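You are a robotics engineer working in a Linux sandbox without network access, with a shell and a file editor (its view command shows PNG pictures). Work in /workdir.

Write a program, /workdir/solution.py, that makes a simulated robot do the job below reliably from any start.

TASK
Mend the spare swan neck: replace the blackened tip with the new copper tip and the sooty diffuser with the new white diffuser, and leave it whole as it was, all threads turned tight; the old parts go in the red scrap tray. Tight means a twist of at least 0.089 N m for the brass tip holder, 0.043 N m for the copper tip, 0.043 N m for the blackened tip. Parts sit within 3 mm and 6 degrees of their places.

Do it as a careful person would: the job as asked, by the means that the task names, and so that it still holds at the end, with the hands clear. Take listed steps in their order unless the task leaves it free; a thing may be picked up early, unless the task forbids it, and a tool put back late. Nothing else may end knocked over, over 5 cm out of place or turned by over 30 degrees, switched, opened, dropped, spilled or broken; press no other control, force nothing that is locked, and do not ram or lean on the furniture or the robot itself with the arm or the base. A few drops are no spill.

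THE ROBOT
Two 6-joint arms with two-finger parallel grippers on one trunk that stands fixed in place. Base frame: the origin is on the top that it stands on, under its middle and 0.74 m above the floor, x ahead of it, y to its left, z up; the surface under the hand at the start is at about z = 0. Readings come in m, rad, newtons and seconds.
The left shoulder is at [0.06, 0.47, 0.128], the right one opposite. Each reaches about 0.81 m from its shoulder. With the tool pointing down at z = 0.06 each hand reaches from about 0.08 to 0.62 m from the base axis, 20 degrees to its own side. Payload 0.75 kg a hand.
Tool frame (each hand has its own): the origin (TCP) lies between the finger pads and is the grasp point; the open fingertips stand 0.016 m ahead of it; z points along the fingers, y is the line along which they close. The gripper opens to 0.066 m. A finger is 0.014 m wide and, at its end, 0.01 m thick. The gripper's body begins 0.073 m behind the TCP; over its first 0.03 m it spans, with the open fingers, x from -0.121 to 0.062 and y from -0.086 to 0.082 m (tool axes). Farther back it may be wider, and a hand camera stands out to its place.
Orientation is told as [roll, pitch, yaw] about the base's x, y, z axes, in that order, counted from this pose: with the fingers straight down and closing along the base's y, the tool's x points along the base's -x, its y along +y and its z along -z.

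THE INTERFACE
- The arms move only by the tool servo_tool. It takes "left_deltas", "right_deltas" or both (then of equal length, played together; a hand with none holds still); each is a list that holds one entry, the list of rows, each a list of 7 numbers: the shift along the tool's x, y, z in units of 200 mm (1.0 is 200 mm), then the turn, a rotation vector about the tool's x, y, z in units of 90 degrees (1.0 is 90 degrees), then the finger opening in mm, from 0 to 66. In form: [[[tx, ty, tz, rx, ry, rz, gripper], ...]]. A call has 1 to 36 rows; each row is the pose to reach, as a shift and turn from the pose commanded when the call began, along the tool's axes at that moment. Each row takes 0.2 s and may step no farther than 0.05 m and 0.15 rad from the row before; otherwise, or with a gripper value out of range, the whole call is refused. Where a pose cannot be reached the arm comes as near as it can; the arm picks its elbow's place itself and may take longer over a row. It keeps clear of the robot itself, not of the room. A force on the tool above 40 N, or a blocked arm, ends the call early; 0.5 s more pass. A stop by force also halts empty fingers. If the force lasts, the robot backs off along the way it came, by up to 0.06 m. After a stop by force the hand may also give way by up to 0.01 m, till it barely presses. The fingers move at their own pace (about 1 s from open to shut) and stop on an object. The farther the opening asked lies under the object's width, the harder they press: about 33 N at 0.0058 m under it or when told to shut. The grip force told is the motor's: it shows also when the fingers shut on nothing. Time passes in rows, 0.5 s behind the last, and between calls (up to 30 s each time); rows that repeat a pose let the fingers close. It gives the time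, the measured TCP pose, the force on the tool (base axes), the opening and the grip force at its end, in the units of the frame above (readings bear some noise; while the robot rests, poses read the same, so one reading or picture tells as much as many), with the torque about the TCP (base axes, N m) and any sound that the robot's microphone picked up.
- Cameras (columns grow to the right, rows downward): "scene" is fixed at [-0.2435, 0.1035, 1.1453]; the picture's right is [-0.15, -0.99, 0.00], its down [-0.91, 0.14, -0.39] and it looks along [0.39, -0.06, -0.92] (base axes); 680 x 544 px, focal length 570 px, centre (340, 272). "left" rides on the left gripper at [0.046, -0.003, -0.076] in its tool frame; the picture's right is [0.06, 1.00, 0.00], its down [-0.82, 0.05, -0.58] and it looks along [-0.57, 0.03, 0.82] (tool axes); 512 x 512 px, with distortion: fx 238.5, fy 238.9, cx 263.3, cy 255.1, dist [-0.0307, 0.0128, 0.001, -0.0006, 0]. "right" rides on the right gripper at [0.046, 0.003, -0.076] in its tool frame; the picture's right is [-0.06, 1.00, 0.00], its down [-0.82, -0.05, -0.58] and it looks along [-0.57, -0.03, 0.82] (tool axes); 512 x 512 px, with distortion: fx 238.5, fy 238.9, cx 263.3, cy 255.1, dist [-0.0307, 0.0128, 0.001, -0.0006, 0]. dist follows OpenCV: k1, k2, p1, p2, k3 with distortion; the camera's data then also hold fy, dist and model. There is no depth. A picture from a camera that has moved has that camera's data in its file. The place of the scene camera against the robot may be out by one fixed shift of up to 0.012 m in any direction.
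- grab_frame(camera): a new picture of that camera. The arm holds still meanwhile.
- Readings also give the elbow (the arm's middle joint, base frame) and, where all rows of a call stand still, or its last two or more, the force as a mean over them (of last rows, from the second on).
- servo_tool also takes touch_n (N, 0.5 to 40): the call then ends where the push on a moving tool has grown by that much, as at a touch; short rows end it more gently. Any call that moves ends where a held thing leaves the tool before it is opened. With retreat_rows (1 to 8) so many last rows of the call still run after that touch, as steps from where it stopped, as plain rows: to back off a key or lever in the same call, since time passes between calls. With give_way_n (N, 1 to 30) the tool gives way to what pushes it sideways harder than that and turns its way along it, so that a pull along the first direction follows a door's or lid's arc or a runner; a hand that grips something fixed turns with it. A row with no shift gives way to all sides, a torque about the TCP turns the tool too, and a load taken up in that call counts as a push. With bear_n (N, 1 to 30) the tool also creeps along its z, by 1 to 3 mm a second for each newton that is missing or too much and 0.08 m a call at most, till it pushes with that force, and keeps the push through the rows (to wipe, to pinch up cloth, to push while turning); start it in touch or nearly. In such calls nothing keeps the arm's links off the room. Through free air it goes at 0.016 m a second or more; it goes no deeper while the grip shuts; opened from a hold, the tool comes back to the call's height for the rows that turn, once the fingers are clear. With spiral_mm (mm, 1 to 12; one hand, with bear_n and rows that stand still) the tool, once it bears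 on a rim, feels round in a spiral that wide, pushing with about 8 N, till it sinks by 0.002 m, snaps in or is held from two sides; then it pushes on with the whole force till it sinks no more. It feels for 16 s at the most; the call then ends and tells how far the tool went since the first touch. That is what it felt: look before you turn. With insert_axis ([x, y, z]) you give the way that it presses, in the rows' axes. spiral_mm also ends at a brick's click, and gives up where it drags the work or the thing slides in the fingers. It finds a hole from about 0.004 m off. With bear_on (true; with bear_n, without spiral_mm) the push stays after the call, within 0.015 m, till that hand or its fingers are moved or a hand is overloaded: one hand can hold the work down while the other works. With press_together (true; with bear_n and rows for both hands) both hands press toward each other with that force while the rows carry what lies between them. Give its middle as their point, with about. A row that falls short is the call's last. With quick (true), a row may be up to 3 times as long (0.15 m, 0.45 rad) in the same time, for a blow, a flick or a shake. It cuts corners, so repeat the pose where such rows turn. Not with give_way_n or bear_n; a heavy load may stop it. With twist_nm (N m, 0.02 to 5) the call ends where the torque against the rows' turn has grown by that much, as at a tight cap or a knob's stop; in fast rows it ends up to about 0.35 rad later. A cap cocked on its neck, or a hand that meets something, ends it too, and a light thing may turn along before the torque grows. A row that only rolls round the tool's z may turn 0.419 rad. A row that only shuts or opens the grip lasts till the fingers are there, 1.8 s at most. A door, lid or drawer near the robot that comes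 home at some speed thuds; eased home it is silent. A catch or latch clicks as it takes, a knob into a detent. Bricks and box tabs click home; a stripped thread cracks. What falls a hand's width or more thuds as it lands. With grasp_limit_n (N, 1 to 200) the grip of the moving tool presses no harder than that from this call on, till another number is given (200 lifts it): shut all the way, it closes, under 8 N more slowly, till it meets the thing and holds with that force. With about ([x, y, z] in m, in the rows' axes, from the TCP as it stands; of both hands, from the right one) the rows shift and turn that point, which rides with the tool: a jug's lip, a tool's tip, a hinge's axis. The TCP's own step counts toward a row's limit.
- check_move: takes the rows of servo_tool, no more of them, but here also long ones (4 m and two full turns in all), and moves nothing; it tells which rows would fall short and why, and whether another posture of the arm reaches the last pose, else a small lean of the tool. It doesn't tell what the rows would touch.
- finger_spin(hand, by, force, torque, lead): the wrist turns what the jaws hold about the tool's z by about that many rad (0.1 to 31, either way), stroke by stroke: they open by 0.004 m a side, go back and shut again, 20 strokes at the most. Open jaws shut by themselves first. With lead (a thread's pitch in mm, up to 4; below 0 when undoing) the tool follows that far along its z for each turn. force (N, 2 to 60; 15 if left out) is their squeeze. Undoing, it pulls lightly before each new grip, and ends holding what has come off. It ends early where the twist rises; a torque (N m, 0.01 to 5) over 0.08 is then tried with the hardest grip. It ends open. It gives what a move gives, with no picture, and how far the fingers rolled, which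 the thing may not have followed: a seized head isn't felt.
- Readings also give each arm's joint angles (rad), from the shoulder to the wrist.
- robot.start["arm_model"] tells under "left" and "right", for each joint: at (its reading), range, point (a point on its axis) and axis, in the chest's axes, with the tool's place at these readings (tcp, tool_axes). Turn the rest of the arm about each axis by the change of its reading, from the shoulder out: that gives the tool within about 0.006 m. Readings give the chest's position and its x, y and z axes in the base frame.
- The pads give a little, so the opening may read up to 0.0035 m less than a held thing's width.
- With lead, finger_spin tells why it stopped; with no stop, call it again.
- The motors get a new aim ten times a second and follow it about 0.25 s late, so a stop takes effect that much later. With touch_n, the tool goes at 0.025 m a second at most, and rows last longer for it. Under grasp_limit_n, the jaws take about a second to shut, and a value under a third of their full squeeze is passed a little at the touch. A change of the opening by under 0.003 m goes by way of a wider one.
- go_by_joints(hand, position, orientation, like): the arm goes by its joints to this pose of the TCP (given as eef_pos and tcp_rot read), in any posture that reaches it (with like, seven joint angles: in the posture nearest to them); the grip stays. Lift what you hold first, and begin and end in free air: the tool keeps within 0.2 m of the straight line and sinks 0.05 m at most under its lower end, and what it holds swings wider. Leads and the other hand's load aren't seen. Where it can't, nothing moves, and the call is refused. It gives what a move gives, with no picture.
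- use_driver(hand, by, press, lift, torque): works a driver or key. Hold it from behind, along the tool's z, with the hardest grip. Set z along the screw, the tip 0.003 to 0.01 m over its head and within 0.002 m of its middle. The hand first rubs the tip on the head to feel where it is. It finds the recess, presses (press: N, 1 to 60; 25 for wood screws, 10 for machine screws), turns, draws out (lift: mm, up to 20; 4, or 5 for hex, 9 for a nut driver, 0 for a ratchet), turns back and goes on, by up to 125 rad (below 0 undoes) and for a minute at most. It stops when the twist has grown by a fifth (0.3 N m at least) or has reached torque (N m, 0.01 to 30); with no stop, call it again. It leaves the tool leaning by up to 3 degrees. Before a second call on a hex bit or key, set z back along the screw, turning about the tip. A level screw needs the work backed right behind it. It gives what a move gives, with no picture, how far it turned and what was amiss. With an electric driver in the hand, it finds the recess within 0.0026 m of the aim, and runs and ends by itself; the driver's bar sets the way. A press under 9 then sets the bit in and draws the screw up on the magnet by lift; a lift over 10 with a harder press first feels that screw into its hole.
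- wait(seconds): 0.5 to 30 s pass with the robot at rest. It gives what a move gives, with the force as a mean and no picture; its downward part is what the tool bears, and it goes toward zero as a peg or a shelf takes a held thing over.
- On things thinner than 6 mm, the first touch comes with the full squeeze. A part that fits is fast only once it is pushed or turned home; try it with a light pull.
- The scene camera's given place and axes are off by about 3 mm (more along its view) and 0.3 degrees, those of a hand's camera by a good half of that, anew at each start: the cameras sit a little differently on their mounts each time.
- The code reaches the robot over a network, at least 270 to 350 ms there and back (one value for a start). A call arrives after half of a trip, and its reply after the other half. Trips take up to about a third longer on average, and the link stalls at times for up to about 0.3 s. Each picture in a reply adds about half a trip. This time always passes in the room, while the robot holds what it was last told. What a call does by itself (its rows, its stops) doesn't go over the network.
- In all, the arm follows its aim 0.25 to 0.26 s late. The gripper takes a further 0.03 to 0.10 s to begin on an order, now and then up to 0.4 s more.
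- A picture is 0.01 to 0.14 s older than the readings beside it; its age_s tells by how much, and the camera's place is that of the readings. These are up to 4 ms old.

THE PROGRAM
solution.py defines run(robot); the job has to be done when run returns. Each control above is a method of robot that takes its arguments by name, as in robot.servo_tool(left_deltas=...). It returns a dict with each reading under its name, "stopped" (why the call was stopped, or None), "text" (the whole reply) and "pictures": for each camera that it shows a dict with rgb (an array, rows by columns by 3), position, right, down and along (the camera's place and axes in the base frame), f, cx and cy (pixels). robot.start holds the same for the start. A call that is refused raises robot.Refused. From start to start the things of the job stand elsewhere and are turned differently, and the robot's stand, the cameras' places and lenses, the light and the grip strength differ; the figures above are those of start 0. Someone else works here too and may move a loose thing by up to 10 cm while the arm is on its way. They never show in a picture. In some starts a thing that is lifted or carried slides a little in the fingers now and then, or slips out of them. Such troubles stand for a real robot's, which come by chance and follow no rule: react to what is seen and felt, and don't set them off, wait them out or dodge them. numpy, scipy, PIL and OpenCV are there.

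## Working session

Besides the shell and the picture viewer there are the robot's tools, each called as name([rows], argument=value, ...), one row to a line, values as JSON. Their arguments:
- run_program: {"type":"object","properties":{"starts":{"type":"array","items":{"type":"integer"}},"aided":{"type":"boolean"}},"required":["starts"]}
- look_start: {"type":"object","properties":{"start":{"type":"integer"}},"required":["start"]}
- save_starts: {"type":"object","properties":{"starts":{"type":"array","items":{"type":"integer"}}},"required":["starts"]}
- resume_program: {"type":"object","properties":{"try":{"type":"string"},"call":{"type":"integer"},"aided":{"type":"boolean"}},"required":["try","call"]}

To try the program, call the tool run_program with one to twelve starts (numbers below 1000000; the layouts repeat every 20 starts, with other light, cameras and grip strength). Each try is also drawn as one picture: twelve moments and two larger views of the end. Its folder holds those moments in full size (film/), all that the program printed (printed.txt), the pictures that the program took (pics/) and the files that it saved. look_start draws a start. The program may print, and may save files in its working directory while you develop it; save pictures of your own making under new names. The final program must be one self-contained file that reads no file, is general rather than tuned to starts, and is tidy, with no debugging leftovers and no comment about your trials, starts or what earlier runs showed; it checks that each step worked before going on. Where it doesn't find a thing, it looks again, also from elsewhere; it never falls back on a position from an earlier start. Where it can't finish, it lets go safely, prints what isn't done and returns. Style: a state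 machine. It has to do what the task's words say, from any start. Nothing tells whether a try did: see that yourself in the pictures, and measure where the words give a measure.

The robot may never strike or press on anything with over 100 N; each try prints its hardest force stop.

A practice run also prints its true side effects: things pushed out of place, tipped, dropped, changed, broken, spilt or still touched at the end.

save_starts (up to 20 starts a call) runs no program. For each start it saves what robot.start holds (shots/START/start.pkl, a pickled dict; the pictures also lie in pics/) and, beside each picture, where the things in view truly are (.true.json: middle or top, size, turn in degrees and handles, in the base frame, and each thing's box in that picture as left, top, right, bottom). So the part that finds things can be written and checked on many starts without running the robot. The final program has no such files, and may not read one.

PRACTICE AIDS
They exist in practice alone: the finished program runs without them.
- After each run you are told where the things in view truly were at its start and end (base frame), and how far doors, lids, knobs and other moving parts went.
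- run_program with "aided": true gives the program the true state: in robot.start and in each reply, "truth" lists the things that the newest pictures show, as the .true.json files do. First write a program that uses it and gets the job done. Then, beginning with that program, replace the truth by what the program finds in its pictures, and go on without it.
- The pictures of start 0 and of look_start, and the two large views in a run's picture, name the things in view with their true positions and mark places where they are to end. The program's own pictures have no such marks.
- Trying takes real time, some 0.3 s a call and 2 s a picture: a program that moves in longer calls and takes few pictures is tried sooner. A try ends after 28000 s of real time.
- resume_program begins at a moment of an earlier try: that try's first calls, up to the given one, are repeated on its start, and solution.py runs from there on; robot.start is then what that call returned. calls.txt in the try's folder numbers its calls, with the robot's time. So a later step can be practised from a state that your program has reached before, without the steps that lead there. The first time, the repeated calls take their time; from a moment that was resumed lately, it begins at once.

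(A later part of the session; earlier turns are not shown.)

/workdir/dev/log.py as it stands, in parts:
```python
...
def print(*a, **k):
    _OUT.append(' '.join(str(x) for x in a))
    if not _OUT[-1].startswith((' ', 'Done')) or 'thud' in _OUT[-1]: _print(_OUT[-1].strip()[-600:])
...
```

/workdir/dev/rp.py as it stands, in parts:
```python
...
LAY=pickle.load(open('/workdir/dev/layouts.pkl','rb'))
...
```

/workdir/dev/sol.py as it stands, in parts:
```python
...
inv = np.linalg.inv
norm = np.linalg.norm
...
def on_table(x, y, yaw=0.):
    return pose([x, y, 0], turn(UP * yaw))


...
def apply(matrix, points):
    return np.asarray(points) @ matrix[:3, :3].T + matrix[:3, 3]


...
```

```bash
cd /workdir && cat src/d_chain.py src/e_arm.py src/f_sight.py src/g_bench.py
```

```text
# --------------------------------------------------------------------------------------------- arm

JOINTS = [0, 1, 3, 4, 5, 6]
ROLL = np.eye(6)[5]
BENDING = [-.026, .017]


class Chain:
    """The right arm's kinematics, and how the true tool lies against the one that the motors read."""

    def __init__(self, start):
        model, chest = start['arm_model']['right'], np.array(start['chest position'])
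        self.home = np.array(model['at'])[JOINTS]
        self.points = np.array(model['point'])[JOINTS] + chest
        self.axes = unit(np.array(model['axis'])[JOINTS])
        self.tool = pose(model['tcp'] + chest, squared_up(model['tool_axes']))
        self.shoulder = self.points[1]
        self.errors = np.zeros(8)  # six joint offsets, then how shoulder and elbow bend under the arm's weight

    def links(self, joints):
        """The tool's pose, and a point and the axis of each joint."""
        moved, points, axes = np.eye(4), [], []
        for point, axis, angle in zip(self.points, self.axes, joints - self.home):
            points.append(apply(moved, point))
            axes.append(moved[:3, :3] @ axis)
            rotation = turn(axis * angle)
            moved = moved @ pose(point - rotation @ point, rotation)
        return moved @ self.tool, np.array(points), np.array(axes)

    def forward(self, joints):
        return self.links(joints)[0]

    def solve(self, target, joints):
        for _ in range(30):
            tool, points, axes = self.links(joints)
            slopes = np.r_[np.cross(axes, tool[:3, 3] - points).T, axes.T]
            step = np.linalg.solve(slopes, np.r_[target[:3, 3] - tool[:3, 3], turn_between(tool, target)])
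            joints = joints + step / max(1, abs(step).max() / .4)
            if abs(step).max() < 1e-6:
                break
        return joints

    def levers(self, joints):
        """How far upper arm, forearm and hand each reach out, seen from above."""
        tool, points, axes = self.links(joints)
        return np.diff([points[1], points[2], points[4], tool[:3, 3]], axis=0) @ np.cross(axes[1], UP)

    def bend(self, joints, errors):
        upper, fore, _ = self.levers(joints)
        return errors[:6] + [0, errors[6] * (upper + fore), errors[7] * fore, 0, 0, 0]

    def true_pose(self, joints, errors=None):
        return self.forward(joints + self.bend(joints, self.errors if errors is None else errors))

    def joints_for(self, target, near):
        """The joint readings at which the true tool is at the target."""
        true = self.solve(target, near)
        return true - self.bend(true - self.bend(true, self.errors), self.errors)

    def lag(self, joints):
        """How far the soft joints sag below their command, and how far friction holds them back."""
        levers = self.levers(joints)
        sag = np.array([0, levers @ [.063, .047, .018], levers @ [0, .021, .008], 0, levers[2] * .025, 0])
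        return sag, np.array([.004, .018 + .85 * abs(sag[1]), .015, .004, .008, .005]) / 2


def read_pose(reply):
    return pose(reply['right_eef_pos'], Rotation.from_euler('xyz', reply['right_tcp_rot']).as_matrix() @ FINGERS_DOWN)


def read_joints(chain, reply):
    return chain.solve(read_pose(reply), np.array(reply['right_joint angles'])[JOINTS])


class Trouble(Exception):
    """A step has not worked."""


class Slipped(Trouble):
    """The part has left the fingers."""


class Arm:
    """The right arm. Its targets are joint readings; `stance` gives them for a true pose of the tool."""

    def __init__(self, robot):
        self.robot, self.reply, self.chain = robot, robot.start, Chain(robot.start)
        self.opening = 66.
        self.command = None  # the joints last commanded, unknown after a stop
        self.least_width = 0.  # fingers that read less than this have lost their part

    @property
    def joints(self):
        return read_joints(self.chain, self.reply)

    @property
    def tool(self):
        return self.chain.true_pose(self.joints)

    @property
    def width(self):
        return self.reply['right_width']

    def azimuth(self, point):
        return np.arctan2(*(point - self.chain.shoulder)[1::-1])

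    def stance(self, point, roll=0., lean=0., held=(0, 0, 0), bank=0.):
        """Puts `held`, a point of the tool frame, at `point`. The fingers point down, rolled clockwise out
        of the arm's plane, leaning forward (away from the camera) and banked to one side."""
        azimuth = self.azimuth(point)
        rotation = turn(UP * (azimuth - roll)) @ turn([bank, 0, 0]) @ turn([0, -lean, 0]) @ FINGERS_DOWN
        target = pose(point - rotation @ held, rotation)
        return self.chain.joints_for(target, np.array([azimuth, .2, 1.4, 0, 1.5, roll]))

    def offset(self, joints, shift):
        return self.chain.joints_for(shifted(self.chain.true_pose(joints), shift), joints)

    def line(self, start, end, step):
        """Joints along a straight line of the tool, in steps that one row can take."""
        joints = np.r_[start[:5], 0]
        first, last = self.chain.forward(joints), self.chain.forward(np.r_[end[:5], 0])
        shift, swing, roll = last[:3, 3] - first[:3, 3], turn_between(first, last), end[5] - start[5]
        count = int(np.ceil(max(1, norm(shift) / step, (norm(swing) + abs(roll)) / .11)))
        path = []
        for share in np.arange(1, count + 1) / count:
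            joints = self.chain.solve(pose(first[:3, 3] + share * shift, turn(share * swing) @ first[:3, :3]), joints)
            path.append(joints + ROLL * (start[5] + share * roll))
        return path

    def rows(self, path):
        if self.command is None:
            self.relax()
        origin = inv(self.chain.forward(self.command))
        moves = [origin @ self.chain.forward(joints) for joints in path]
        return [[np.r_[move[:3, 3] / .2, turn_between(np.eye(3), move) / (np.pi / 2), self.opening].tolist()
                 for move in moves]]

    def reaches(self, *targets):
        """Whether the arm can go through these targets without meeting the robot or the end of a joint."""
        path, start = [], self.joints
        for target in targets:
            path += self.line(start, target, .03)
            start = target
        commands = [joints - self.chain.lag(joints)[0] for joints in path[::-1][::len(path) // 30 + 1][::-1]]
        return 'every row is in reach' in self.robot.check_move(right_deltas=self.rows(commands))['text']

    def relax(self):
        """Commands the pose that the arm is in, so that it presses on nothing."""
        command = self.joints - self.chain.lag(self.joints)[0]
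        tool = self.chain.forward(command)
        self.reply = self.robot.go_by_joints(
            hand='right', position=tool[:3, 3].tolist(), like=np.insert(command, 2, 0).tolist(),
            orientation=Rotation.from_matrix(tool[:3, :3] @ FINGERS_DOWN).as_euler('xyz').tolist())
        self.command = command

    def play(self, path, **limits):
        """Sends these commands, and tells whether they ran to their end."""
        for first in range(0, len(path), 36):
            part = path[first:first + 36]
            self.reply = self.robot.servo_tool(right_deltas=self.rows(part), **limits)
            stop, short = self.reply['stopped'], 'out of reach' in self.reply['text']
            self.command = None if stop or short else part[-1]
            if self.least_width and (self.width < self.least_width or 'left the tool' in (stop or '')):
                raise Slipped('the part has slipped out of the fingers')
            if short or stop and not limits:
                raise Trouble(f'the arm was held up ({stop or "out of reach"})')
            if stop:
                return False
        return True

    def fingers(self, opening):
        """Opens the fingers to so many metres; 0 grips with the whole force."""
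        self.opening, self.least_width = opening * 1000, 0.
        self.reply = self.robot.servo_tool(right_deltas=[[[0.] * 6 + [self.opening]] * 2])
        if self.reply['stopped']:
            self.command = None

    def glide(self, target, step=.03, **limits):
        """Goes straight to a target, leading each joint by its sag and its friction."""
        previous, sense, path = self.joints, np.zeros(6), []
        for joints in self.line(previous, target, step):
            sense, previous = np.clip(sense + (joints - previous) / .002, -1, 1), joints
            sag, friction = self.chain.lag(joints)
            path.append(joints - sag + sense * friction)
        return self.play(path if limits else path + [path[-1]] * 2 + [target - sag], **limits)

    def settle(self, target, step=.01, strict=True):
        """Repeats a glide till the tool rests within a fraction of a millimetre of the target. Unless
        `strict`, some millimetres will do where it comes no nearer."""
        for attempt in range(12 if strict else 5):
            self.glide(target, step)
            miss = self.tool[:3, 3] - self.chain.true_pose(target)[:3, 3]
            if norm(miss * [1, 1, .6]) < .0006 + .00005 * attempt:
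                return
        if strict or norm(miss) > .005:
            raise Trouble('the hand does not come to its place')

    def rise(self, height, step=.01):
        self.glide(self.offset(self.joints, UP * height), step)

    def roll(self, angle, rise=0., rate=.14, **limits):
        """Turns the tool clockwise about its own axis, which stays where it was commanded."""
        if self.command is None:
            self.relax()
        change = self.offset(self.command, UP * rise) - self.command + ROLL * angle
        count = int(np.ceil(max(1, abs(angle) / rate)))
        return self.play([self.command + change * (row + 1) / count for row in range(count)], **limits)


# ------------------------------------------------------------------------------------------- sight


class Sight:
    """The right hand's camera, and the calibration that its pictures give."""

    def __init__(self, arm):
        self.arm = arm
        self.mount = inv(read_pose(arm.reply)) @ camera_pose(arm.reply['pictures']['right'])

    def aim(self, view):
        view.tool = self.arm.chain.true_pose(view.joints)
        view.camera = view.tool @ self.mount

    def look(self):
        view = View(self.arm.robot.grab_frame(camera='right')['pictures']['right'], self.arm.joints, self.arm.width)
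        view.cover_fingers(self.mount)
        self.aim(view)
        return view

    def find_mount(self, views):
        """Finds the camera's place on the tool from where the fingers show."""
        shifts = grid(*[span(.006, .00075)] * 3)
        scores = sum(view.support(self.mount, view.fingers, shifts, 2) for view in views)
        given, x = self.mount, np.r_[-shifts[scores.argmax()] @ self.mount[:3, :3], 0, 0, 0]
        for reach in (4, 3, 2):
            matches = [view.match(given @ nudge(x), view.fingers, reach) for view in views]
            x = robust_fit(lambda y: np.concatenate([match.errors(given @ nudge(y)) for match in matches]),
                           x, [.007] * 3 + [.005] * 3)
        self.mount = given @ nudge(x)

    def calibrate(self, views, neck, board):
        """Fits the arm's errors, the camera's mount and the poses of neck and board to these views."""
        chain, mount, shapes = self.arm.chain, self.mount, (PLATE, BOARD, Stack((NECK, 0), (SHROUD, .112)))
        places, pairs = [], []
        for index, (box, rough) in enumerate(((PLATE, neck), (BOARD, board))):
            spots = [(view, spot_box(view, box, rough[:3, 3] * [1, 1, 0], .09, tilt=.1)) for view in views]
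            spots = [(view, place) for view, place in spots if place is not None]
            if len(spots) < 4:
                raise Trouble('the neck or the board shows in too few pictures')
            way = max((place[:3, 0] for _, place in spots), key=lambda x: sum(x @ place[:3, 0] for _, place in spots))
            spots = [(view, place if place[:3, 0] @ way > 0 else half_turned(box, place)) for view, place in spots]
            pairs += [(index, view.match(view.eye(place), box, 2)) for view, place in spots]
            places.append(on_table(*np.median([place[:2, 3] for _, place in spots], 0), np.arctan2(way[1], way[0])))
        fingers = [view.match(mount, view.fingers, 2) for view in views]

        def unpack(x):
            plate, spares = (place @ nudge(np.insert(y, 3, [0, 0])) for place, y in zip(places, x[14:].reshape(2, 4)))
            cameras = {view: chain.true_pose(view.joints, x[:8]) @ mount @ nudge(x[8:14]) for view in views}
            return (plate, spares, plate), cameras

        def residuals(x):
            poses, cameras = unpack(x)
            return np.concatenate([match.errors(inv(poses[index]) @ cameras[match.view]) for index, match in pairs]
                                  + [match.errors(mount @ nudge(x[8:14])) for match in fingers])

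        spread = [.02] + [.15] * 5 + [.003] * 2 + [.006] * 3 + [.009] * 3 + [.15, .15, .01, .6] * 2
        x = usual = np.r_[np.zeros(6), BENDING, np.zeros(14)]
        for scale in (20, 2):
            x = robust_fit(residuals, x, spread, usual, rounds=3, scale=scale)
        for reach in (4, 3, 2):
            poses, cameras = unpack(x)
            pairs = [(index, view.match(inv(poses[index]) @ cameras[view], shape, reach))
                     for view in views for index, shape in enumerate(shapes)]
            x = robust_fit(residuals, x, spread, usual, rounds=2, scale=reach / 5)
        poses, cameras = unpack(x)
        for index in range(len(shapes)):
            shares = [match.share(inv(poses[index]) @ cameras[match.view]) for shape, match in pairs if shape == index]
            if np.greater(shares, .4).sum() < 5:
                raise Trouble('the pictures of neck and board do not agree')
        chain.errors, self.mount = x[:8], mount @ nudge(x[8:14])
        for view in views:
            self.aim(view)
        return poses[:2]


# ------------------------------------------------------------------------------------------- bench

ON_NECK, LOOSE, HELD, LOST, SCRAPPED = 'on the neck', 'loose', 'in the hand', 'lost', 'in the tray'
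FULL_TURN = 2 * np.pi


class Part:
    """`seat` is the height of its foot on the neck and `entry` the height at which the foot first meets
    its mate. `grip` is the height of the TCP over the foot, `width` what the fingers read on it, and
    `twist` the torque that it is turned to."""

    def __init__(self, name, shape, colour, site, seat, entry, grip, width, pitch=0., twist=0.):
        self.name, self.shape, self.colour, self.site = name, shape, colour, site
        self.seat, self.entry, self.grip, self.width = seat, entry, grip, width
        self.pitch, self.twist = pitch, twist
        self.level = seat  # the height of its foot while it is on the neck
        self.place = None  # the pose of its foot: in the base frame, or in the tool frame while it is held


def hand_points(opening):
    """Points on the gripper's surface in the tool frame, and the room that each should have."""
    back, across, out, side = grid(np.arange(0, .09, .005), [-1, 0, 1], [0, 1], [-1, 1]).T
    fingers = np.c_[across * (.007 + .22 * back), side * (opening / 2 + out * (.01 + .45 * back)), .016 - back]
    body = np.concatenate([grid(np.linspace(-.121, front, 15), np.linspace(-.086, .086, 13), [depth])
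                           for front, depth in ((.062, -.073), (.075, -.11), (.075, -.15))])
    return np.r_[fingers, body], np.r_[.0015 + .08 * back, np.full(len(body), .008)]


class Bench:
    """What is known of the things on the table."""

    def __init__(self):
        tip = dict(seat=.164, entry=.168, grip=.025, width=.0085, pitch=.001, twist=.1)
        diffuser = dict(seat=.128, entry=.15, grip=.019, width=.0182)
        self.old_diffuser = Part('sooty diffuser', DIFFUSER, is_dark, ON_NECK, **diffuser)
        self.new_diffuser = Part('white diffuser', DIFFUSER, is_white, LOOSE, **diffuser)
        self.holder = Part('tip holder', HOLDER, is_brass, ON_NECK, .144, .149, .023, .0136, .00125, .165)
        self.old_tip = Part('blackened tip', TIP, is_dark, ON_NECK, **tip)
        self.new_tip = Part('copper tip', TIP, is_copper, LOOSE, **tip)
        self.shroud = Part('shroud', SHROUD, is_warm, ON_NECK, .112, .144, .053, .0266)
        self.parts = self.old_diffuser, self.new_diffuser, self.holder, self.old_tip, self.new_tip, self.shroud
        self.neck = self.board = self.tray = self.leaflet = None
        self.scrap_area = 0.  # how much of the tray's floor the old parts cover

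    def place(self, part):
        """The pose of a part that is not in the hand. The holder's flats face along its y."""
        return self.neck @ pose(UP * part.level, turn(UP * np.pi / 2)) if part.site == ON_NECK else part.place

    def stack(self):
        parts = [part for part in self.parts if part.site == ON_NECK]
        if self.shroud in parts:
            parts = [self.shroud]
        return Stack((NECK, 0), *[(part.shape, part.level) for part in parts])

    def summit(self):
        return self.neck[2, 3] + self.stack().top

    def ground(self, points):
        """The points under these on which a part can rest: on the table, the board, the plate or in the tray."""
        level = np.full(points.shape[:-1], self.board[2, 3])
        for box, place, height in ((BOARD, self.board, .02), (PLATE, self.neck, .02), (TRAY, self.tray, .004)):
            local = apply(inv(place), points) * [1, 1, 0] + UP * box.middle[2] / 2
            level[box.distance(local) < 0] += height
        return points * [1, 1, 0] + level[..., None] * UP

    def tiles(self):
        """Patches of all the points that a part may rest on, in front of the leaflet and beside it."""
        middles = grid(np.arange(-.025, .6, .05), np.arange(-.725, .3, .05), [0])
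        middles = middles[LEAFLET.distance(apply(inv(self.leaflet), middles)) > -.005]
        return self.ground(middles[:, None] + grid(span(.025, .0025), span(.025, .0025), [0]))

    def distance(self, points, without=None):
        """How far each point is from the nearest thing on the table."""
        boxes = [(PLATE, self.neck), (CLAMP, self.neck), (TUBE, self.neck), (NECK.bounds, self.neck),
                 (BOARD, self.board), (TRAY, self.tray), (LEAFLET, self.leaflet)]
        for part in self.parts:
            if part is not without and part.site in (ON_NECK, LOOSE):
                boxes.append((part.shape.bounds, self.place(part)))
        return np.min([box.distance(apply(inv(place), points)) for box, place in boxes if place is not None], 0)

    def room(self, tool, opening, without=None):
        """How much room the hand has to spare in this pose."""
        points, needed = hand_points(opening)
        points = apply(tool, points)
        return (np.minimum(self.distance(points, without), points[:, 2] - self.board[2, 3] + .002) - needed).min()
```

```bash
cd /workdir && cat dev/log.py dev/rp.py dev/build.py dev/calls.py dev/vis.py dev/x1.py dev/x2.py dev/t36.py dev/t26.py; ls runs | tail -30
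```

```text
# ---- dev wrapper
import pickle as _pk, traceback as _tb, time as _time
np.set_printoptions(precision=1, suppress=True, linewidth=200)
_LOG, _IMS, _J = [], [], []
_OUT, _print = [], print
def print(*a, **k):
    _OUT.append(' '.join(str(x) for x in a))
    if not _OUT[-1].startswith((' ', 'Done')) or 'thud' in _OUT[-1]: _print(_OUT[-1].strip()[-600:])
class _Rec:
    def __init__(s, r): s.r = r; s.start = r.start; s.Refused = r.Refused; _LOG.append(('start', {}, r.start))
    def __getattr__(s, n):
        def f(**kw):
            o = getattr(s.r, n)(**kw); _LOG.append((n, kw, o))
            for l in o['text'].split('\n'):
                if 'heard' in l or 'sound' in l: print('      [%d] %s' % (len(_LOG) - 1, l[:120]))
            return o
        return f
def _crop(v, sh, P, text, size=320):
    eye = v.eye(P); px = v.outline(eye, sh)[1]
    c = (px.min(0) + px.max(0)) / 2; half = max(14, (px.max(0) - px.min(0)).max() * .65); k = size / (2 * half)
    M = np.array([[k, 0, -(c[0] - half) * k], [0, k, -(c[1] - half) * k]])
    im = cv2.warpAffine(np.clip(v.rgb[..., ::-1] * 200, 0, 255).astype(np.uint8), M, (size, size), flags=cv2.INTER_CUBIC)
    for q, s in zip(px, sample(v.clear, px)): cv2.circle(im, tuple((M @ np.r_[q, 1] * 16).astype(int)), 10, (0, 255, 0) if s > .9 else (0, 0, 255), -1, cv2.LINE_AA, 4)
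    cv2.putText(im, text, (3, 16), 0, .5, (0, 255, 255), 1); _IMS.append(im)
_locate, _FITS = locate, []
def locate(views, shape, place, reach, tilt=0.):
    import sys
    P, share = _locate(views, shape, place, reach, tilt); who = sys._getframe(1).f_code.co_name
    if 'scan' not in (sys._getframe(2).f_code.co_name, sys._getframe(3).f_code.co_name):
        d = (inv(place) @ P)
        print('    %s [%d] at %s moved %s tilt %s share %.2f' % (who, len(_LOG) - 1, P[:3, 3] * 1000, d[:3, 3] * 1000, np.degrees(P[:2, 2]), share))
        _FITS.append((who, [v.n for v in views], [v.camera for v in views], [n for n in ('TIP', 'HOLDER', 'DIFFUSER', 'SHROUD') if globals()[n] is shape] or [([n for n in ('NECK', 'TIP', 'HOLDER', 'DIFFUSER', 'SHROUD') if globals()[n] is s][0], h) for s, h in shape.layers], P, share, _J[0].sight.mount))
        try: _crop(views[-1], shape, P, '%d %s %.2f' % (len(_LOG) - 1, who, share))
        except Exception as e: print('crop', e)
    return P, share
def _wrap(cls, name, after):
    f = getattr(cls, name)
    def g(s, *a, **k):
        n = len(_LOG); r = f(s, *a, **k); after(s, r, n); return r
    g.__name__ = name; setattr(cls, name, g)
def _truth():
    T = {}
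    for n, kw, o in _LOG:
        for t in o.get('truth', []): T[t['name']] = t
    return ' '.join('%s%s/%d/%d' % (k[:5], np.round(np.array(t['centre']) * 1000).astype(int), t['yaw'], t['tilt']) for k, t in T.items() if 'centre' in t and 'tilt' in t and k[:4] not in ('neck', 'spar'))
_SNAP = {}
def _state(s, r, n):
    a = s.arm; _SNAP[len(_LOG) - 1] = _pk.dumps(([(p.site, p.place, p.level) for p in s.bench.parts], s.bench.leaflet, s.bench.scrap_area, s.bench.neck, s.bench.board, s.bench.tray, a.chain.errors, s.sight.mount, len(s.plan), a.opening, a.command, a.least_width, getattr(r, '__name__', None)))
    print('  [%d] t=%.0f -> %s  tool %s w %.4f %s' % (len(_LOG) - 1, s.arm.reply['clock'], getattr(r, '__name__', r), s.arm.tool[:3, 3] * 1000, s.arm.width, _truth() if getattr(r, '__name__', '') in ('next_step', 'lift', 'grip_loose') else ''))
for _n in 'survey find grip_mounted grip_loose secure unscrew lift park scrap mount screw check recover stand_up'.split():
    if hasattr(Job, _n): _wrap(Job, _n, _state)
_wrap(Job, 'tighten', lambda s, r, n: print('    tighten', r, ' '.join('%.0f' % (o['right_wrist_torque'][2] * 100) for _, _, o in _LOG[n:])))
_wrap(Job, 'lower', lambda s, r, n: print('    lower left %.1f calls %d' % (r * 1000, len(_LOG) - n), [bool(o['stopped']) for _, _, o in _LOG[n:]]))
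_wrap(Job, 'comes_away', lambda s, r, n: print('    pull', r, [round(o['right_eef_pos'][2] * 1000, 1) for _, _, o in _LOG[n - 1:] if 'right_eef_pos' in o]))
_wrap(Job, 'look_at_tray', lambda s, r, n: print('    tray area %.0f' % (r * 1e6), s.bench.tray[:3, 3] * 1000))
_wrap(Job, 'candidates', lambda s, r, n: print('    candidates [%d]' % (n - 1), [(np.round(p[:3, 3] * 1000).tolist(), np.round(p[:3, 2], 1).tolist()) for p in r[:3]]))
_wrap(Job, 'choose_grip', lambda s, r, n: print('    grip', len(_LOG) - n, np.round(r[0], 2).tolist(), 'z', np.round(s.arm.chain.true_pose(r[0])[:3, 2], 2).tolist(), 'room %.1f' % (1000 * s.bench.room(s.arm.chain.true_pose(r[0]), s.part.width + .016, s.part))))
_wrap(Arm, 'settle', lambda s, r, n: len(_LOG) - n > 5 and print('    settle', len(_LOG) - n))
_wrap(Sight, 'look', lambda s, r, n: setattr(r, 'n', len(_LOG) - 1))
_wrap(Sight, 'calibrate', lambda s, r, n: print('    errors', np.degrees(s.arm.chain.errors), r[0][:3, 3] * 1000, r[1][:3, 3] * 1000))
def _resume(rec):
    if 'RESUME' not in globals(): return None
    d, k = '/workdir/runs/%s/' % RESUME[0], RESUME[1]; snap = _pk.load(open(d + 'snap.pkl', 'rb')); now = rec.start
    _LOG[:] = _pk.load(open(d + 'log.pkl', 'rb'))[:k + 1]; rec.start = _LOG[0][2]; _SNAP.update({j: v for j, v in snap.items() if j <= k})
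    if 'right_eef_pos' in now: _LOG[k] = _LOG[k][:2] + (now,)
    return _pk.loads(snap[k])
def run(robot):
    rec = _Rec(robot); old = _resume(rec)
    job = Job(rec); _J.append(job)
    if old:
        parts, b.leaflet, b.scrap_area, b.neck, b.board, b.tray, a.chain.errors, job.sight.mount, left, a.opening, a.command, a.least_width, name = (b := job.bench) and (a := job.arm) and old
        for part, (site, place, level) in zip(b.parts, parts): part.site, part.place, part.level = site, place, level
        job.plan = job.plan[len(job.plan) - left:]; job.surveyed = True; job.part, job.goal, _ = job.plan[0]
        a.reply = [o for _, _, o in _LOG if 'right_eef_pos' in o][-1]; job.survey = getattr(job, name, None)
    try: globals().get('main', Job.run)(job)
    except Exception: print(_tb.format_exc())
    print('cpu %.0f calls %d pics %d' % (_time.process_time(), len(_LOG), sum(n == 'grab_frame' for n, _, _ in _LOG)))
    open('detail.txt', 'w').write('\n'.join(_OUT) + '\n')
    _pk.dump(_SNAP, open('snap.pkl', 'wb')); _pk.dump((job.arm.chain.errors, job.sight.mount, job.bench.neck, job.bench.board, job.bench.tray, job.bench.leaflet), open('cal.pkl', 'wb'))
    _pk.dump(_LOG, open('log.pkl', 'wb')); _pk.dump(_FITS, open('fits.pkl', 'wb'))
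    for k in range(0, len(_IMS), 24):
        ims = _IMS[k:k + 24]; ims += [ims[0] * 0] * (-len(ims) % 6)
        cv2.imwrite('fits%d.png' % (k // 24), np.vstack([np.hstack(ims[i:i + 6]) for i in range(0, len(ims), 6)]))
from vis import *
import pickle,os,time,sys
np.set_printoptions(precision=2,suppress=True,linewidth=220)
LAY=pickle.load(open('/workdir/dev/layouts.pkl','rb'))
class Rep:
    Refused=KeyError
    def __init__(s,L): s.L=L;s.i=0;s.start=L[0][2]
    def __getattr__(s,n):
        def f(**kw):
            s.i+=1;assert s.L[s.i][0]==n,(s.i,n,s.L[s.i][0]);return s.L[s.i][2]
        return f
class Run:
    def __init__(s,name):
        d=f'/workdir/runs/{name}/';s.L=pickle.load(open(d+'log.pkl','rb'));s.job=j=Job(Rep(s.L));s.F=pickle.load(open(d+'fits.pkl','rb'))
        if not os.path.exists(d+'cal.pkl'):
            j.survey();pickle.dump((j.arm.chain.errors,j.sight.mount,j.bench.neck,j.bench.board,j.bench.tray),open(d+'cal.pkl','wb'))
        j.arm.chain.errors,j.sight.mount,j.bench.neck,j.bench.board,j.bench.tray,*rest=pickle.load(open(d+'cal.pkl','rb'));j.bench.leaflet=rest[0] if rest else pose([.35,-.07,0],turn([0,.56,0]))
        s.pics=[i for i,(n,_,_) in enumerate(s.L) if n=='grab_frame']
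    def reply(s,i):
        while 'right_eef_pos' not in s.L[i][2]: i-=1
        return s.L[i][2]
    def view(s,i):
        j=s.job;j.arm.reply=s.reply(i);j.robot.i=i-1;v=j.sight.look();v.n=i;return v
    def truth(s,i):
        T={}
        for n,kw,o in s.L[:i+1]:
            for t in o.get('truth',[]): T[t['name']]=t
        return T
    def show(s,ids,c=3,size=512):
        ims=[]
        for i in ids:
            im=cv2.resize(s.L[i][2]['pictures']['right']['rgb'][...,::-1].copy(),(size,size));cv2.putText(im,str(i),(5,20),0,.7,(0,255,255),2);ims.append(im)
        sheet(ims,c)
import glob,sys
src=''.join(open(f).read() for f in sorted(glob.glob('/workdir/src/*.py'))).rstrip()+'\n'
open('/workdir/dev/sol.py','w').write(src)
if len(sys.argv)>1:
    open('/workdir/solution.py','w').write(src+''.join(open(f).read() for f in sys.argv[1:] if f!='final'))
from rp import *
def calls(name,a,b):
    L=pickle.load(open(f'/workdir/runs/{name}/log.pkl','rb'))
    for i in range(a,min(b+1,len(L))):
        n,kw,o=L[i]
        if 'right_eef_pos' not in o: print(i,n);continue
        r=np.array(kw['right_deltas'][0]) if 'right_deltas' in kw else None
        print(i,n[:5],'' if r is None else '%2d rows %s'%(len(r),np.round(r[-1]*[200,200,200,90,90,90,1])),{k:v for k,v in kw.items() if k[-2:] in('_n','nm')} or '','t %.1f'%o['clock'],np.round(np.array(o['right_eef_pos'])*1000,1),'w %.4f g %.0f'%(o['right_width'],o['right_grip_force']),'F',o['right_ft_force'],(o['stopped'] or '')[-45:],[l for l in o['text'].split('\n') if 'heard' in l] or '')
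if __name__=='__main__': calls(sys.argv[1],int(sys.argv[2]),int(sys.argv[3]))
from sol import *
def crop(v,eye,shapes,centre,half=60,size=480,matches=()):
    u=v.project(eye,np.array(centre,float)).round().astype(int);k=size/(2*half)
    M=np.array([[k,0,-(u[0]-half)*k+(k-1)/2],[0,k,-(u[1]-half)*k+(k-1)/2]])
    im=cv2.warpAffine(np.clip(v.rgb[...,::-1]*200,0,255).astype(np.uint8),M,(size,size),flags=cv2.INTER_CUBIC)
    for sh,P in shapes:
        for q in v.outline(inv(P)@eye,sh)[1]: cv2.circle(im,tuple((M@np.r_[q,1]*16).astype(int)),12,(0,255,0),-1,cv2.LINE_AA,4)
    for m in matches:
        for q in m.pixels: cv2.circle(im,tuple((M@np.r_[q,1]*16).astype(int)),10,(255,0,255),-1,cv2.LINE_AA,4)
    return im
def sheet(ims,c,out='/workdir/v/m.png'):
    ims=ims+[ims[0]*0]*(-len(ims)%c);cv2.imwrite(out,np.vstack([np.hstack(ims[i:i+c]) for i in range(0,len(ims),c)]))

def main(job):
    arm, b = job.arm, job.bench
    job.survey(); rng = np.random.default_rng(int(b.neck[0, 3] * 1e5))
    for part in (b.shroud, b.new_diffuser, b.new_tip):
        try:
            job.plan[0] = (part, job.park, '')
            state = job.find
            while state != job.park: state = state()
            job.travel(job.carrying(np.array([rng.uniform(.22, .28), rng.uniform(-.45, -.2), .2 if part is b.shroud else .12]), 0))
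            job.let_go(LOOSE); part.site = SCRAPPED
        except Trouble as t: print(t)
    arm.fingers(.066)
    for x, y, roll in [(.27, -.45, 0), (.27, -.3, .6), (.36, -.48, 1.5), (.2, -.2, -1.3), (.36, -.48, -1.5), (.22, -.2, 1.3)]:
        job.look_from(np.array([x, y, .26]), roll)
    for name in ('shroud', 'white', 'copper'):
        p = np.array([t['centre'] for _, _, o in _LOG for t in o.get('truth', []) if name in t['name']][-1])
        if p[2] < 0 or p[0] < .1 or (p[0] > .28 and p[1] > -.36): continue
        for roll in (1., -1.):
            arm.glide(arm.stance(job.above(p, .14 if p[1] < -.26 else .21), roll)); job.sight.look()
        arm.rise(.1)
    print(_truth())

def main(job):
    arm = job.arm; sh = arm.chain.shoulder * [1, 1, 0]; d = np.array([0, 1., 0])
    job.travel(arm.stance(sh + d * .19 + UP * .2))
    def ok(r, z, roll, lean, bank):
        g = arm.stance(sh + d * r + UP * z, roll, lean, bank=bank)
        if abs(g[5]) > 3.03: return False
        return arm.reaches(arm.stance(sh + d * .19 + UP * .2, g[5]), arm.offset(g, UP * .035), g)
    for z in (.017, .038):
        for roll, lean, bank in [(0, l, 0) for l in (0, -.2, -.35, -.5, -.7)] + [(r, l, 0) for r in (.5, -.5, 1., -1.) for l in (0, -.35)] + [(r, 0, b) for r in (1.57, -1.57) for b in (0, .2, -.2)] + [(2.2, 0, 0), (2.9, 0, 0), (2.9, .35, 0), (2.9, .9, 0)]:
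            lo, hi = .06, .22
            for _ in range(5):
                m = (lo + hi) / 2
                if ok(m, z, roll, lean, bank): hi = m
                else: lo = m
            print('z %.3f roll %.1f lean %.2f bank %.1f: r %.3f' % (z, roll, lean, bank, hi))
from rp import *
# dry test of the planning code on a logged calibration
R=Run('035_start6');j=R.job;b=j.bench;j.surveyed=True;j.arm.reply=R.reply(80);j.arm.reaches=lambda *a:True
b.new_diffuser.place=b.board@pose([0,0,.02]);b.new_tip.place=pose([.1,-.37,-.002])
for part in (b.shroud,b.new_tip,b.holder,b.new_diffuser):
    j.part=part;j.goal=j.mount;old=part.site,part.place;part.site=LOOSE
    for P in [pose([.27,-.45,b.board[2,3]])]+[shifted(part.shape.lying(y),[x,yy,b.board[2,3]]) for x,yy,y in ((.4,-.5,-2+0+np.pi+4-.09),(.3,-.4,0),(.3,-.4,3),(.3,-.284,.82),(.28,-.2,1.5),(.3,-.16,0))]:
        part.place=P;t=time.process_time()
        try: g,h=j.choose_grip(part.width+.016);T=j.arm.chain.true_pose(g);print(part.name,P[:3,3],g,T[:3,2],'%.1f'%(1e3*b.room(T,part.width+.016,part)),'%.1fs'%(time.process_time()-t))
        except Trouble as e: print(part.name,P[:3,3],e)
    part.site,part.place=old
from rp import *
ims=[]
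for s in map(int,sys.argv[2:]):
    R=Run(f'035_start{s}');b=R.job.bench;off=np.r_[(b.board[:2,3]-R.truth(999)['spares board']['centre'][:2]),-.002]
    part,name={'s':(b.shroud,'nickel gas shroud'),'t':(b.new_tip,'copper tip'),'d':(b.new_diffuser,'white diffuser')}[sys.argv[1]]
    T=R.truth(999)[name];c=np.array(T['centre'])+off;print(s,name,T['centre'],T['tilt'])
    for n in [i for i in R.pics if abs(R.reply(i)['right_width']-.066)<.002 and i>60][:6]:
        v=R.view(n);vis=sample(v.clear,v.project(v.camera,c)[None])[0]>.9
        tiles=b.ground(TABLE)
        o='   %d vis %d d %.2f tiles %d'%(n,vis,norm(c-v.camera[:3,3]),len(tiles))
        for postures in ([np.eye(4)],[part.shape.lying(y) for y in np.arange(0,np.pi,np.pi/15)]):
            t=time.process_time();F=scan(v,part.shape,part.colour,tiles,postures);t=time.process_time()-t
            ok=[norm(apply(P,UP*part.shape.top/2)-c)<.012 for P,_ in F]
            o+=' | %.1fs true %.2f false %.2f'%(t,max([f[1] for f,k in zip(F,ok) if k],default=0),max([f[1] for f,k in zip(F,ok) if not k],default=0))
            if any(ok) and T['tilt']==90 and len(postures)>1: P=max([f for f,k in zip(F,ok) if k],key=lambda f:f[1])[0];o+=' yaw %.0f'%np.degrees(np.arctan2(P[1,2],P[0,2]))
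        print(o)
030_start3
030_start38
030_start7
030_start9
031_start2
032_start2
032_start4
032_start6
033_start0
033_start1
033_start10
033_start19
033_start3
033_start5
033_start7
033_start9
034_start1
035_start13
035_start14
035_start18
035_start2
035_start4
035_start6
036_start0
036_start1
036_start11
036_start19
036_start3
036_start5
037_start19
```

```bash
cd /workdir/dev && python3 build.py && python3 -c "
from rp import *
print(type(LAY), len(LAY))
k=list(LAY)[0] if isinstance(LAY,dict) else 0
print(LAY[k])
"; cat ../runs/036_start11/detail.txt | cut -c1-200 | grep -v '^    ' | head -80
```

```text
<class 'dict'> 20
{'swan neck holder': {'name': 'swan neck holder', 'centre': [0.193, -0.061, 0.075], 'size': [0.163, 0.11, 0.15], 'yaw': -75.0, 'tilt': 0, 'foot_top_z': [0.0, 0.15], 'box': [348, 249, 434, 317]}, 'white diffuser': {'name': 'white diffuser', 'centre': [0.162, -0.232, 0.028], 'size': [0.02, 0.02, 0.016], 'yaw': -92.0, 'tilt': 0, 'foot_top_z': [0.02, 0.036], 'box': [465, 275, 476, 286]}, 'copper tip': {'name': 'copper tip', 'centre': [0.055, -0.324, 0.015], 'size': [0.01, 0.01, 0.03], 'yaw': 25.0, 'tilt': 0, 'foot_top_z': [0.0, 0.03], 'box': [522, 321, 529, 328]}, 'nickel gas shroud': {'name': 'nickel gas shroud', 'centre': [0.2, -0.087, 0.154], 'size': [0.028, 0.028, 0.084], 'yaw': -75.0, 'tilt': 0, 'foot_top_z': [0.112, 0.196], 'box': [396, 233, 414, 263]}, 'red scrap tray': {'name': 'red scrap tray', 'top': [0.135, 0.139, 0.004], 'size': [0.12, 0.09], 'yaw': -98.0, 'centre': [0.135, 0.139, 0.004]}, 'spares board': {'name': 'spares board', 'centre': [0.162, -0.26, 0.013], 'size': [0.12, 0.08, 0.026], 'yaw': -92.0, 'tilt': 0, 'foot_top_z': [0.0, 0.026], 'box': [450, 260, 515, 304]}}
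  [25] t=58 -> find  tool [ 164.3 -236.2  158.9] w 0.0664 
  [26] t=71 -> grip_mounted  tool [ 164.  -236.5  159. ] w 0.0499 
  [39] t=96 -> lift  tool [254.5 -69.  162.4] w 0.0270 swan [259 -42  75]/-88/0 white[ 183 -225   28]/-121/0 coppe[123 -95  15]/23/0 nicke[260 -69 154]/-88/0 black[260 -69 179]/-88/0 red s[163 144  14
  [42] t=102 -> deliver  tool [254.  -70.1 258.8] w 0.0270 
  [56] t=131 -> next_step  tool [ 269.7 -420.1  112.1] w 0.0469 swan [259 -42  75]/-88/0 white[ 183 -225   28]/-121/0 coppe[123 -95  15]/23/0 nicke[ 276 -419   42]/-139/0 black[260 -69 179]/-88/0 bras
Done: take the shroud off
  [57] t=133 -> grip_mounted  tool [ 269.7 -420.3  112.2] w 0.0503 
  [65] t=148 -> secure  tool [253.9 -70.  164.4] w 0.0138 
  [73] t=157 -> next_step  tool [253.7 -69.8 164.6] w 0.0341 swan [259 -42  75]/-88/0 white[ 183 -225   28]/-121/0 coppe[123 -95  15]/23/0 nicke[ 276 -419   42]/-139/0 black[260 -69 179]/-101/0 red s[
Done: tighten the holder, so that it stays when the tip is undone
  [74] t=159 -> grip_mounted  tool [253.7 -69.7 164.6] w 0.0498 
  [83] t=177 -> unscrew  tool [254.3 -68.8 186.2] w 0.0083 
  [105] t=259 -> lift  tool [253.8 -69.1 198.7] w 0.0085 swan [259 -42  75]/-88/0 white[ 183 -225   28]/-121/0 coppe[123 -95  15]/23/0 nicke[ 276 -419   42]/-139/0 black[260 -69 189]/62/0 red s[163 14
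  [108] t=263 -> deliver  tool [254.9 -69.1 220.7] w 0.0085 
  [122] t=298 -> next_step  tool [199.4  -7.5 251.4] w 0.0286 swan [259 -42  75]/-88/0 white[ 183 -225   28]/-121/0 coppe[123 -95  15]/23/0 nicke[ 276 -419   42]/-139/0 black[163 154   9]/-9/90 red s[
Done: scrap the blackened tip
  [123] t=300 -> grip_mounted  tool [199.7  -7.5 251.9] w 0.0504 
  [132] t=320 -> unscrew  tool [253.9 -68.5 164.3] w 0.0148 
  [160] t=414 -> lift  tool [256.2 -68.8 179.7] w 0.0140 swan [259 -43  75]/-88/0 white[ 183 -225   28]/-121/0 coppe[123 -95  15]/23/0 nicke[ 276 -419   42]/-139/0 black[163 154   9]/-9/90 red s[163 1
  [163] t=419 -> deliver  tool [256.6 -67.1 202.9] w 0.0140 
park: the part has slipped out of the fingers
  [170] t=443 -> find  tool [ 268.9 -539.7  150.3] w 0.0260 
  [187] t=490 -> grip_loose  tool [ 269.9 -539.7  140.2] w 0.0500 swan [259 -43  75]/-88/0 white[ 183 -225   28]/-121/0 coppe[123 -95  15]/23/0 nicke[ 276 -419   42]/-139/0 black[163 154   9]/-9/90 br
  [196] t=508 -> lift  tool [ 270.4 -540.5   18.1] w 0.0151 swan [259 -43  75]/-88/0 white[ 183 -225   28]/-121/0 coppe[123 -95  15]/23/0 nicke[ 276 -419   42]/-139/0 black[163 154   9]/-9/90 brass[ 2
  [199] t=513 -> deliver  tool [ 271.5 -542.5   45.5] w 0.0151 
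  [212] t=540 -> next_step  tool [ 271.3 -541.    52.7] w 0.0339 swan [259 -43  75]/-88/0 white[ 183 -225   28]/-121/0 coppe[123 -95  15]/23/0 nicke[ 276 -419   42]/-139/0 black[163 154   9]/-9/90 bra
Done: take the holder off
  [213] t=542 -> grip_mounted  tool [ 271.  -541.1   52.7] w 0.0499 
  [222] t=560 -> lift  tool [254.1 -70.5 144.8] w 0.0180 swan [259 -43  75]/-88/0 white[ 183 -225   28]/-121/0 coppe[123 -95  15]/23/0 nicke[ 276 -419   42]/-139/0 black[163 154   9]/-9/90 red s[163 1
  [225] t=565 -> deliver  tool [254.2 -70.2 179. ] w 0.0180 
  [239] t=597 -> next_step  tool [199.4  -7.  249.7] w 0.0381 swan [259 -43  75]/-88/0 white[ 183 -225   28]/-121/0 coppe[123 -95  15]/23/0 nicke[ 276 -419   42]/-139/0 black[163 155   9]/-9/90 red s[
Done: scrap the sooty diffuser
  [245] t=614 -> grip_loose  tool [ 176.9 -223.4  140.7] w 0.0503 swan [259 -43  75]/-88/0 white[ 183 -225   28]/-121/0 coppe[123 -95  15]/23/0 nicke[ 276 -419   42]/-139/0 black[163 155   9]/-9/90 re
  [255] t=635 -> lift  tool [ 176.6 -225.2   35.5] w 0.0186 swan [259 -43  75]/-88/0 white[ 183 -225   28]/-121/0 coppe[123 -95  15]/23/0 nicke[ 276 -419   42]/-139/0 black[163 155   9]/-9/90 red s[16
  [258] t=639 -> deliver  tool [ 177.2 -224.9   61. ] w 0.0186 
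  [278] t=680 -> check  tool [253.4 -70.7 143.7] w 0.0383 
  [286] t=698 -> next_step  tool [253.5 -69.8 191.2] w 0.0383 swan [259 -43  75]/-88/0 white[260 -70 136]/-122/0 coppe[123 -95  15]/23/0 nicke[ 276 -419   42]/-139/0 black[163 155   9]/-9/90 red s[164
Done: fit the white diffuser
  [294] t=719 -> grip_loose  tool [ 269.1 -540.6  139.3] w 0.0503 swan [259 -43  75]/-88/0 white[260 -70 136]/-122/0 coppe[123 -95  15]/23/0 nicke[ 276 -419   42]/-139/0 black[163 155   9]/-9/90 brass
  [303] t=738 -> lift  tool [ 270.9 -540.9   18.5] w 0.0150 swan [259 -43  75]/-88/0 white[260 -70 136]/-122/0 coppe[123 -95  15]/23/0 nicke[ 276 -419   42]/-139/0 black[163 155   9]/-9/90 brass[ 278 
  [306] t=743 -> deliver  tool [ 270.6 -541.3   44.1] w 0.0150 
  [320] t=774 -> screw  tool [253.  -70.7 167.4] w 0.0139 
  [386] t=900 -> check  tool [253.3 -72.5 164.6] w 0.0336 
  [394] t=917 -> next_step  tool [253.8 -74.1 200.2] w 0.0336 swan [259 -46  75]/-88/0 white[260 -74 136]/-123/0 coppe[123 -95  15]/23/0 nicke[ 276 -419   42]/-139/0 black[163 155   9]/-9/90 red s[164
Done: screw the holder on
  [401] t=936 -> grip_loose  tool [117.7 -95.1 140.8] w 0.0496 swan [259 -46  75]/-88/0 white[260 -74 136]/-123/0 coppe[123 -95  15]/23/0 nicke[ 276 -419   42]/-139/0 black[163 155   9]/-9/90 red s[16
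  [413] t=961 -> lift  tool [117.3 -95.2  21.3] w 0.0085 swan [259 -46  75]/-88/0 white[260 -74 136]/-123/0 coppe[124 -95  15]/24/0 nicke[ 276 -419   42]/-139/0 black[163 155   9]/-9/90 red s[164 147 
  [416] t=966 -> deliver  tool [118.7 -92.4  47.4] w 0.0085 
  [429] t=995 -> screw  tool [254.7 -72.7 191.5] w 0.0086 
  [493] t=1119 -> check  tool [253.6 -73.1 187.5] w 0.0284 
  [501] t=1135 -> next_step  tool [253.9 -73.4 221.4] w 0.0284 swan [259 -47  75]/-89/0 white[260 -74 136]/-123/0 coppe[260 -73 179]/168/0 nicke[ 276 -419   42]/-139/0 black[163 155   9]/-9/90 red s[1
Done: screw the copper tip in
  [508] t=1155 -> grip_loose  tool [ 268.8 -420.7  139.8] w 0.0502 swan [259 -47  75]/-89/0 white[260 -74 136]/-123/0 coppe[260 -73 179]/168/0 nicke[ 276 -419   42]/-139/0 black[163 155   9]/-9/90 bra
  [517] t=1174 -> lift  tool [ 269.7 -420.    49.4] w 0.0273 swan [259 -47  75]/-89/0 white[260 -74 136]/-123/0 coppe[260 -73 179]/168/0 nicke[ 276 -419   42]/-139/0 black[163 155   9]/-9/90 brass[260
  [520] t=1178 -> deliver  tool [ 269.3 -419.9   74.5] w 0.0273 
  [533] t=1211 -> check  tool [254.3 -72.8 161.5] w 0.0462 
  [538] t=1224 -> next_step  tool [255.  -74.7 253.3] w 0.0462 swan [259 -47  75]/-89/0 white[260 -74 136]/-123/0 coppe[260 -73 179]/168/0 nicke[260 -73 154]/-88/0 black[163 155   9]/-9/90 red s[164 1
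Done: push the shroud on
cpu 40 calls 541 pics 78
```

```bash
cd /workdir/dev && python3 -c "
from rp import *
for k in sorted(LAY):
    L=LAY[k];t=L.get('copper tip');b=L['spares board'];d=L['white diffuser'];n=L['swan neck holder'];s=L['nickel gas shroud']
    c=np.array(t['centre']);P=on_table(*b['centre'][:2],np.radians(b['yaw']));loc=apply(inv(P),c)
    Pn=on_table(*s['centre'][:2],np.radians(n['yaw']))
    print(k,'tip',c,'tilt',t['tilt'],'r %.3f'%norm(c[:2]-[.06,-.47]),'in board',np.round(loc[:2]*1000),'in neck',np.round(apply(inv(Pn),c)[:2]*1000),'diff in board',np.round(apply(inv(P),np.array(d['centre']))[:2]*1000),'rd %.3f'%norm(np.array(d['centre'][:2])-[.06,-.47]),'tip-diff %.0f'%(1000*norm(c[:2]-d['centre'][:2])),'board',b['centre'][:2],b['yaw'])
" | sed 's/ \+/ /g'; grep -h -A14 'Done: screw the holder on' ../runs/036_start1/detail.txt | cut -c1-220
```

```text
0 tip [ 0.06 -0.32 0.01] tilt 0 r 0.146 in board [ 68. -105.] in neck [ 191. -201.] diff in board [-28. -1.] rd 0.259 tip-diff 141 board [0.162, -0.26] -92.0
1 tip [ 0.06 -0.34 0.01] tilt 0 r 0.126 in board [ 64. -90.] in neck [ 147. -233.] diff in board [-28. -0.] rd 0.238 tip-diff 129 board [0.15, -0.277] -88.0
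2 tip [ 0.09 -0.2 0.01] tilt 0 r 0.273 in board [-54. -82.] in neck [143. 42.] diff in board [-28. 0.] rd 0.266 tip-diff 86 board [0.167, -0.255] -92.0
3 tip [ 0.13 -0.37 0.01] tilt 0 r 0.125 in board [93. 57.] in neck [192. 215.] diff in board [-28. 0.] rd 0.241 tip-diff 134 board [0.101, -0.261] -106.0
4 tip [ 0.04 -0.26 0.01] tilt 0 r 0.209 in board [ 65. -80.] in neck [ 133. -238.] diff in board [-28. 1.] rd 0.282 tip-diff 123 board [0.135, -0.227] -109.0
5 tip [ 0.13 -0.14 0.01] tilt 0 r 0.342 in board [-99. -38.] in neck [ 45. -99.] diff in board [-28. 1.] rd 0.269 tip-diff 81 board [0.134, -0.241] -107.0
6 tip [ 0.22 -0.34 0.01] tilt 0 r 0.208 in board [ 32. 103.] in neck [ 216. -185.] diff in board [-28. -0.] rd 0.233 tip-diff 120 board [0.133, -0.278] -107.0
7 tip [ 0.2 -0.2 0.01] tilt 0 r 0.308 in board [-54. 80.] in neck [103. -6.] diff in board [-28. 0.] rd 0.247 tip-diff 84 board [0.132, -0.261] -83.0
8 tip [ 0.05 -0.33 0.01] tilt 0 r 0.138 in board [118. -96.] in neck [ 184. -248.] diff in board [-28. 0.] rd 0.294 tip-diff 175 board [0.156, -0.221] -94.0
9 tip [ 0.09 -0.2 0.01] tilt 0 r 0.272 in board [-46. -79.] in neck [135. -27.] diff in board [-28. 1.] rd 0.274 tip-diff 81 board [0.166, -0.246] -91.0
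10 tip [ 0.07 -0.27 0.01] tilt 0 r 0.200 in board [ 23. -45.] in neck [ 194. -154.] diff in board [-28. -0.] rd 0.259 tip-diff 68 board [0.114, -0.244] -86.0
11 tip [ 0.12 -0.1 0.01] tilt 0 r 0.380 in board [-108. -119.] in neck [ 21. -138.] diff in board [-28. -0.] rd 0.274 tip-diff 143 board [0.169, -0.249] -121.0
12 tip [ 0.11 -0.12 0.01] tilt 0 r 0.357 in board [-135. -5.] in neck [ 66. -101.] diff in board [-28. 1.] rd 0.256 tip-diff 107 board [0.128, -0.251] -86.0
13 tip [ 0.2 -0.23 0.01] tilt 0 r 0.277 in board [-4. 96.] in neck [ 72. -143.] diff in board [-28. -0.] rd 0.262 tip-diff 99 board [0.107, -0.24] -88.0
14 tip [ 0.02 -0.27 0.01] tilt 0 r 0.209 in board [-52. -77.] in neck [ 83. -202.] diff in board [-27. -1.] rd 0.215 tip-diff 80 board [0.112, -0.284] -68.0
15 tip [ 0.09 -0.35 0.01] tilt 0 r 0.126 in board [ 97. -74.] in neck [ 44. -293.] diff in board [-27. -0.] rd 0.269 tip-diff 144 board [0.145, -0.24] -82.0
16 tip [ 0.16 -0.35 0.01] tilt 0 r 0.155 in board [88. 75.] in neck [262. 9.] diff in board [-28. 0.] rd 0.263 tip-diff 138 board [0.112, -0.241] -108.0
17 tip [ 0.21 -0.2 0.01] tilt 0 r 0.304 in board [-60. 103.] in neck [ 71. -110.] diff in board [-28. -1.] rd 0.236 tip-diff 108 board [0.105, -0.266] -89.0
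18 tip [ 0.06 -0.22 0.01] tilt 0 r 0.247 in board [-101. -70.] in neck [ 76. -214.] diff in board [-28. 1.] rd 0.239 tip-diff 101 board [0.171, -0.277] -61.0
19 tip [ 0.07 -0.32 0.03] tilt 6 r 0.146 in board [ 30. -44.] in neck [256. -11.] diff in board [-28. -0.] rd 0.218 tip-diff 73 board [0.101, -0.28] -69.0
Done: screw the holder on
    refine [463] at [  60.3 -343.6   -1.7] moved [0.4 0.8 2. ] tilt [-0.  -0.4] share 0.92
  [463] t=1081 -> grip_loose  tool [  59.8 -279.1  141. ] w 0.0500 swan [155 -72  75]/-56/0 white[171 -93 136]/-87/0 coppe[  62 -344   15]/-33/0 nicke[ 273 -446   42]/-126/0 black[163 150   9]/-10/90 brass[170 -94 157]/-
    grip 20 [1.57, -0.37, 2.71, 0.03, 0.98, 0.02] z [-0.0, -0.2, -0.98] room 10.5
    grip_loose [488] at [  60.1 -343.5   -1.7] moved [-0.1  0.1 -0. ] tilt [-0.  -0.4] share 0.83
grip_loose: the arm was held up (out of reach)
  [493] t=1115 -> find  tool [  62.2 -281.   150.4] w 0.0372 
    refine [500] at [  60.3 -343.6   -2. ] moved [ 0.2 -0.1 -0.4] tilt [ 0.  -0.5] share 0.93
  [500] t=1131 -> grip_loose  tool [  60.9 -279.8  138.7] w 0.0498 swan [155 -72  75]/-56/0 white[171 -93 136]/-87/0 coppe[  62 -344   15]/-33/0 nicke[ 273 -446   42]/-126/0 black[163 150   9]/-10/90 brass[170 -94 157]/-
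    grip 20 [1.57, -0.37, 2.71, 0.03, 0.98, 0.02] z [-0.0, -0.2, -0.98] room 10.1
    grip_loose [525] at [  60.3 -343.2   -2. ] moved [-0.   0.4 -0. ] tilt [ 0.  -0.5] share 0.94
grip_loose: the arm was held up (out of reach)
  [530] t=1164 -> find  tool [  60.7 -280.1  149.7] w 0.0370 
    refine [537] at [  60.  -344.2   -3.7] moved [-0.2 -1.  -1.6] tilt [ 0.1 -0.3] share 0.87
  [537] t=1179 -> grip_loose  tool [  60.3 -279.7  141.1] w 0.0497 swan [155 -72  75]/-56/0 white[171 -93 136]/-87/0 coppe[  62 -344   15]/-33/0 nicke[ 273 -446   42]/-126/0 black[163 150   9]/-10/90 brass[170 -94 157]/-
```

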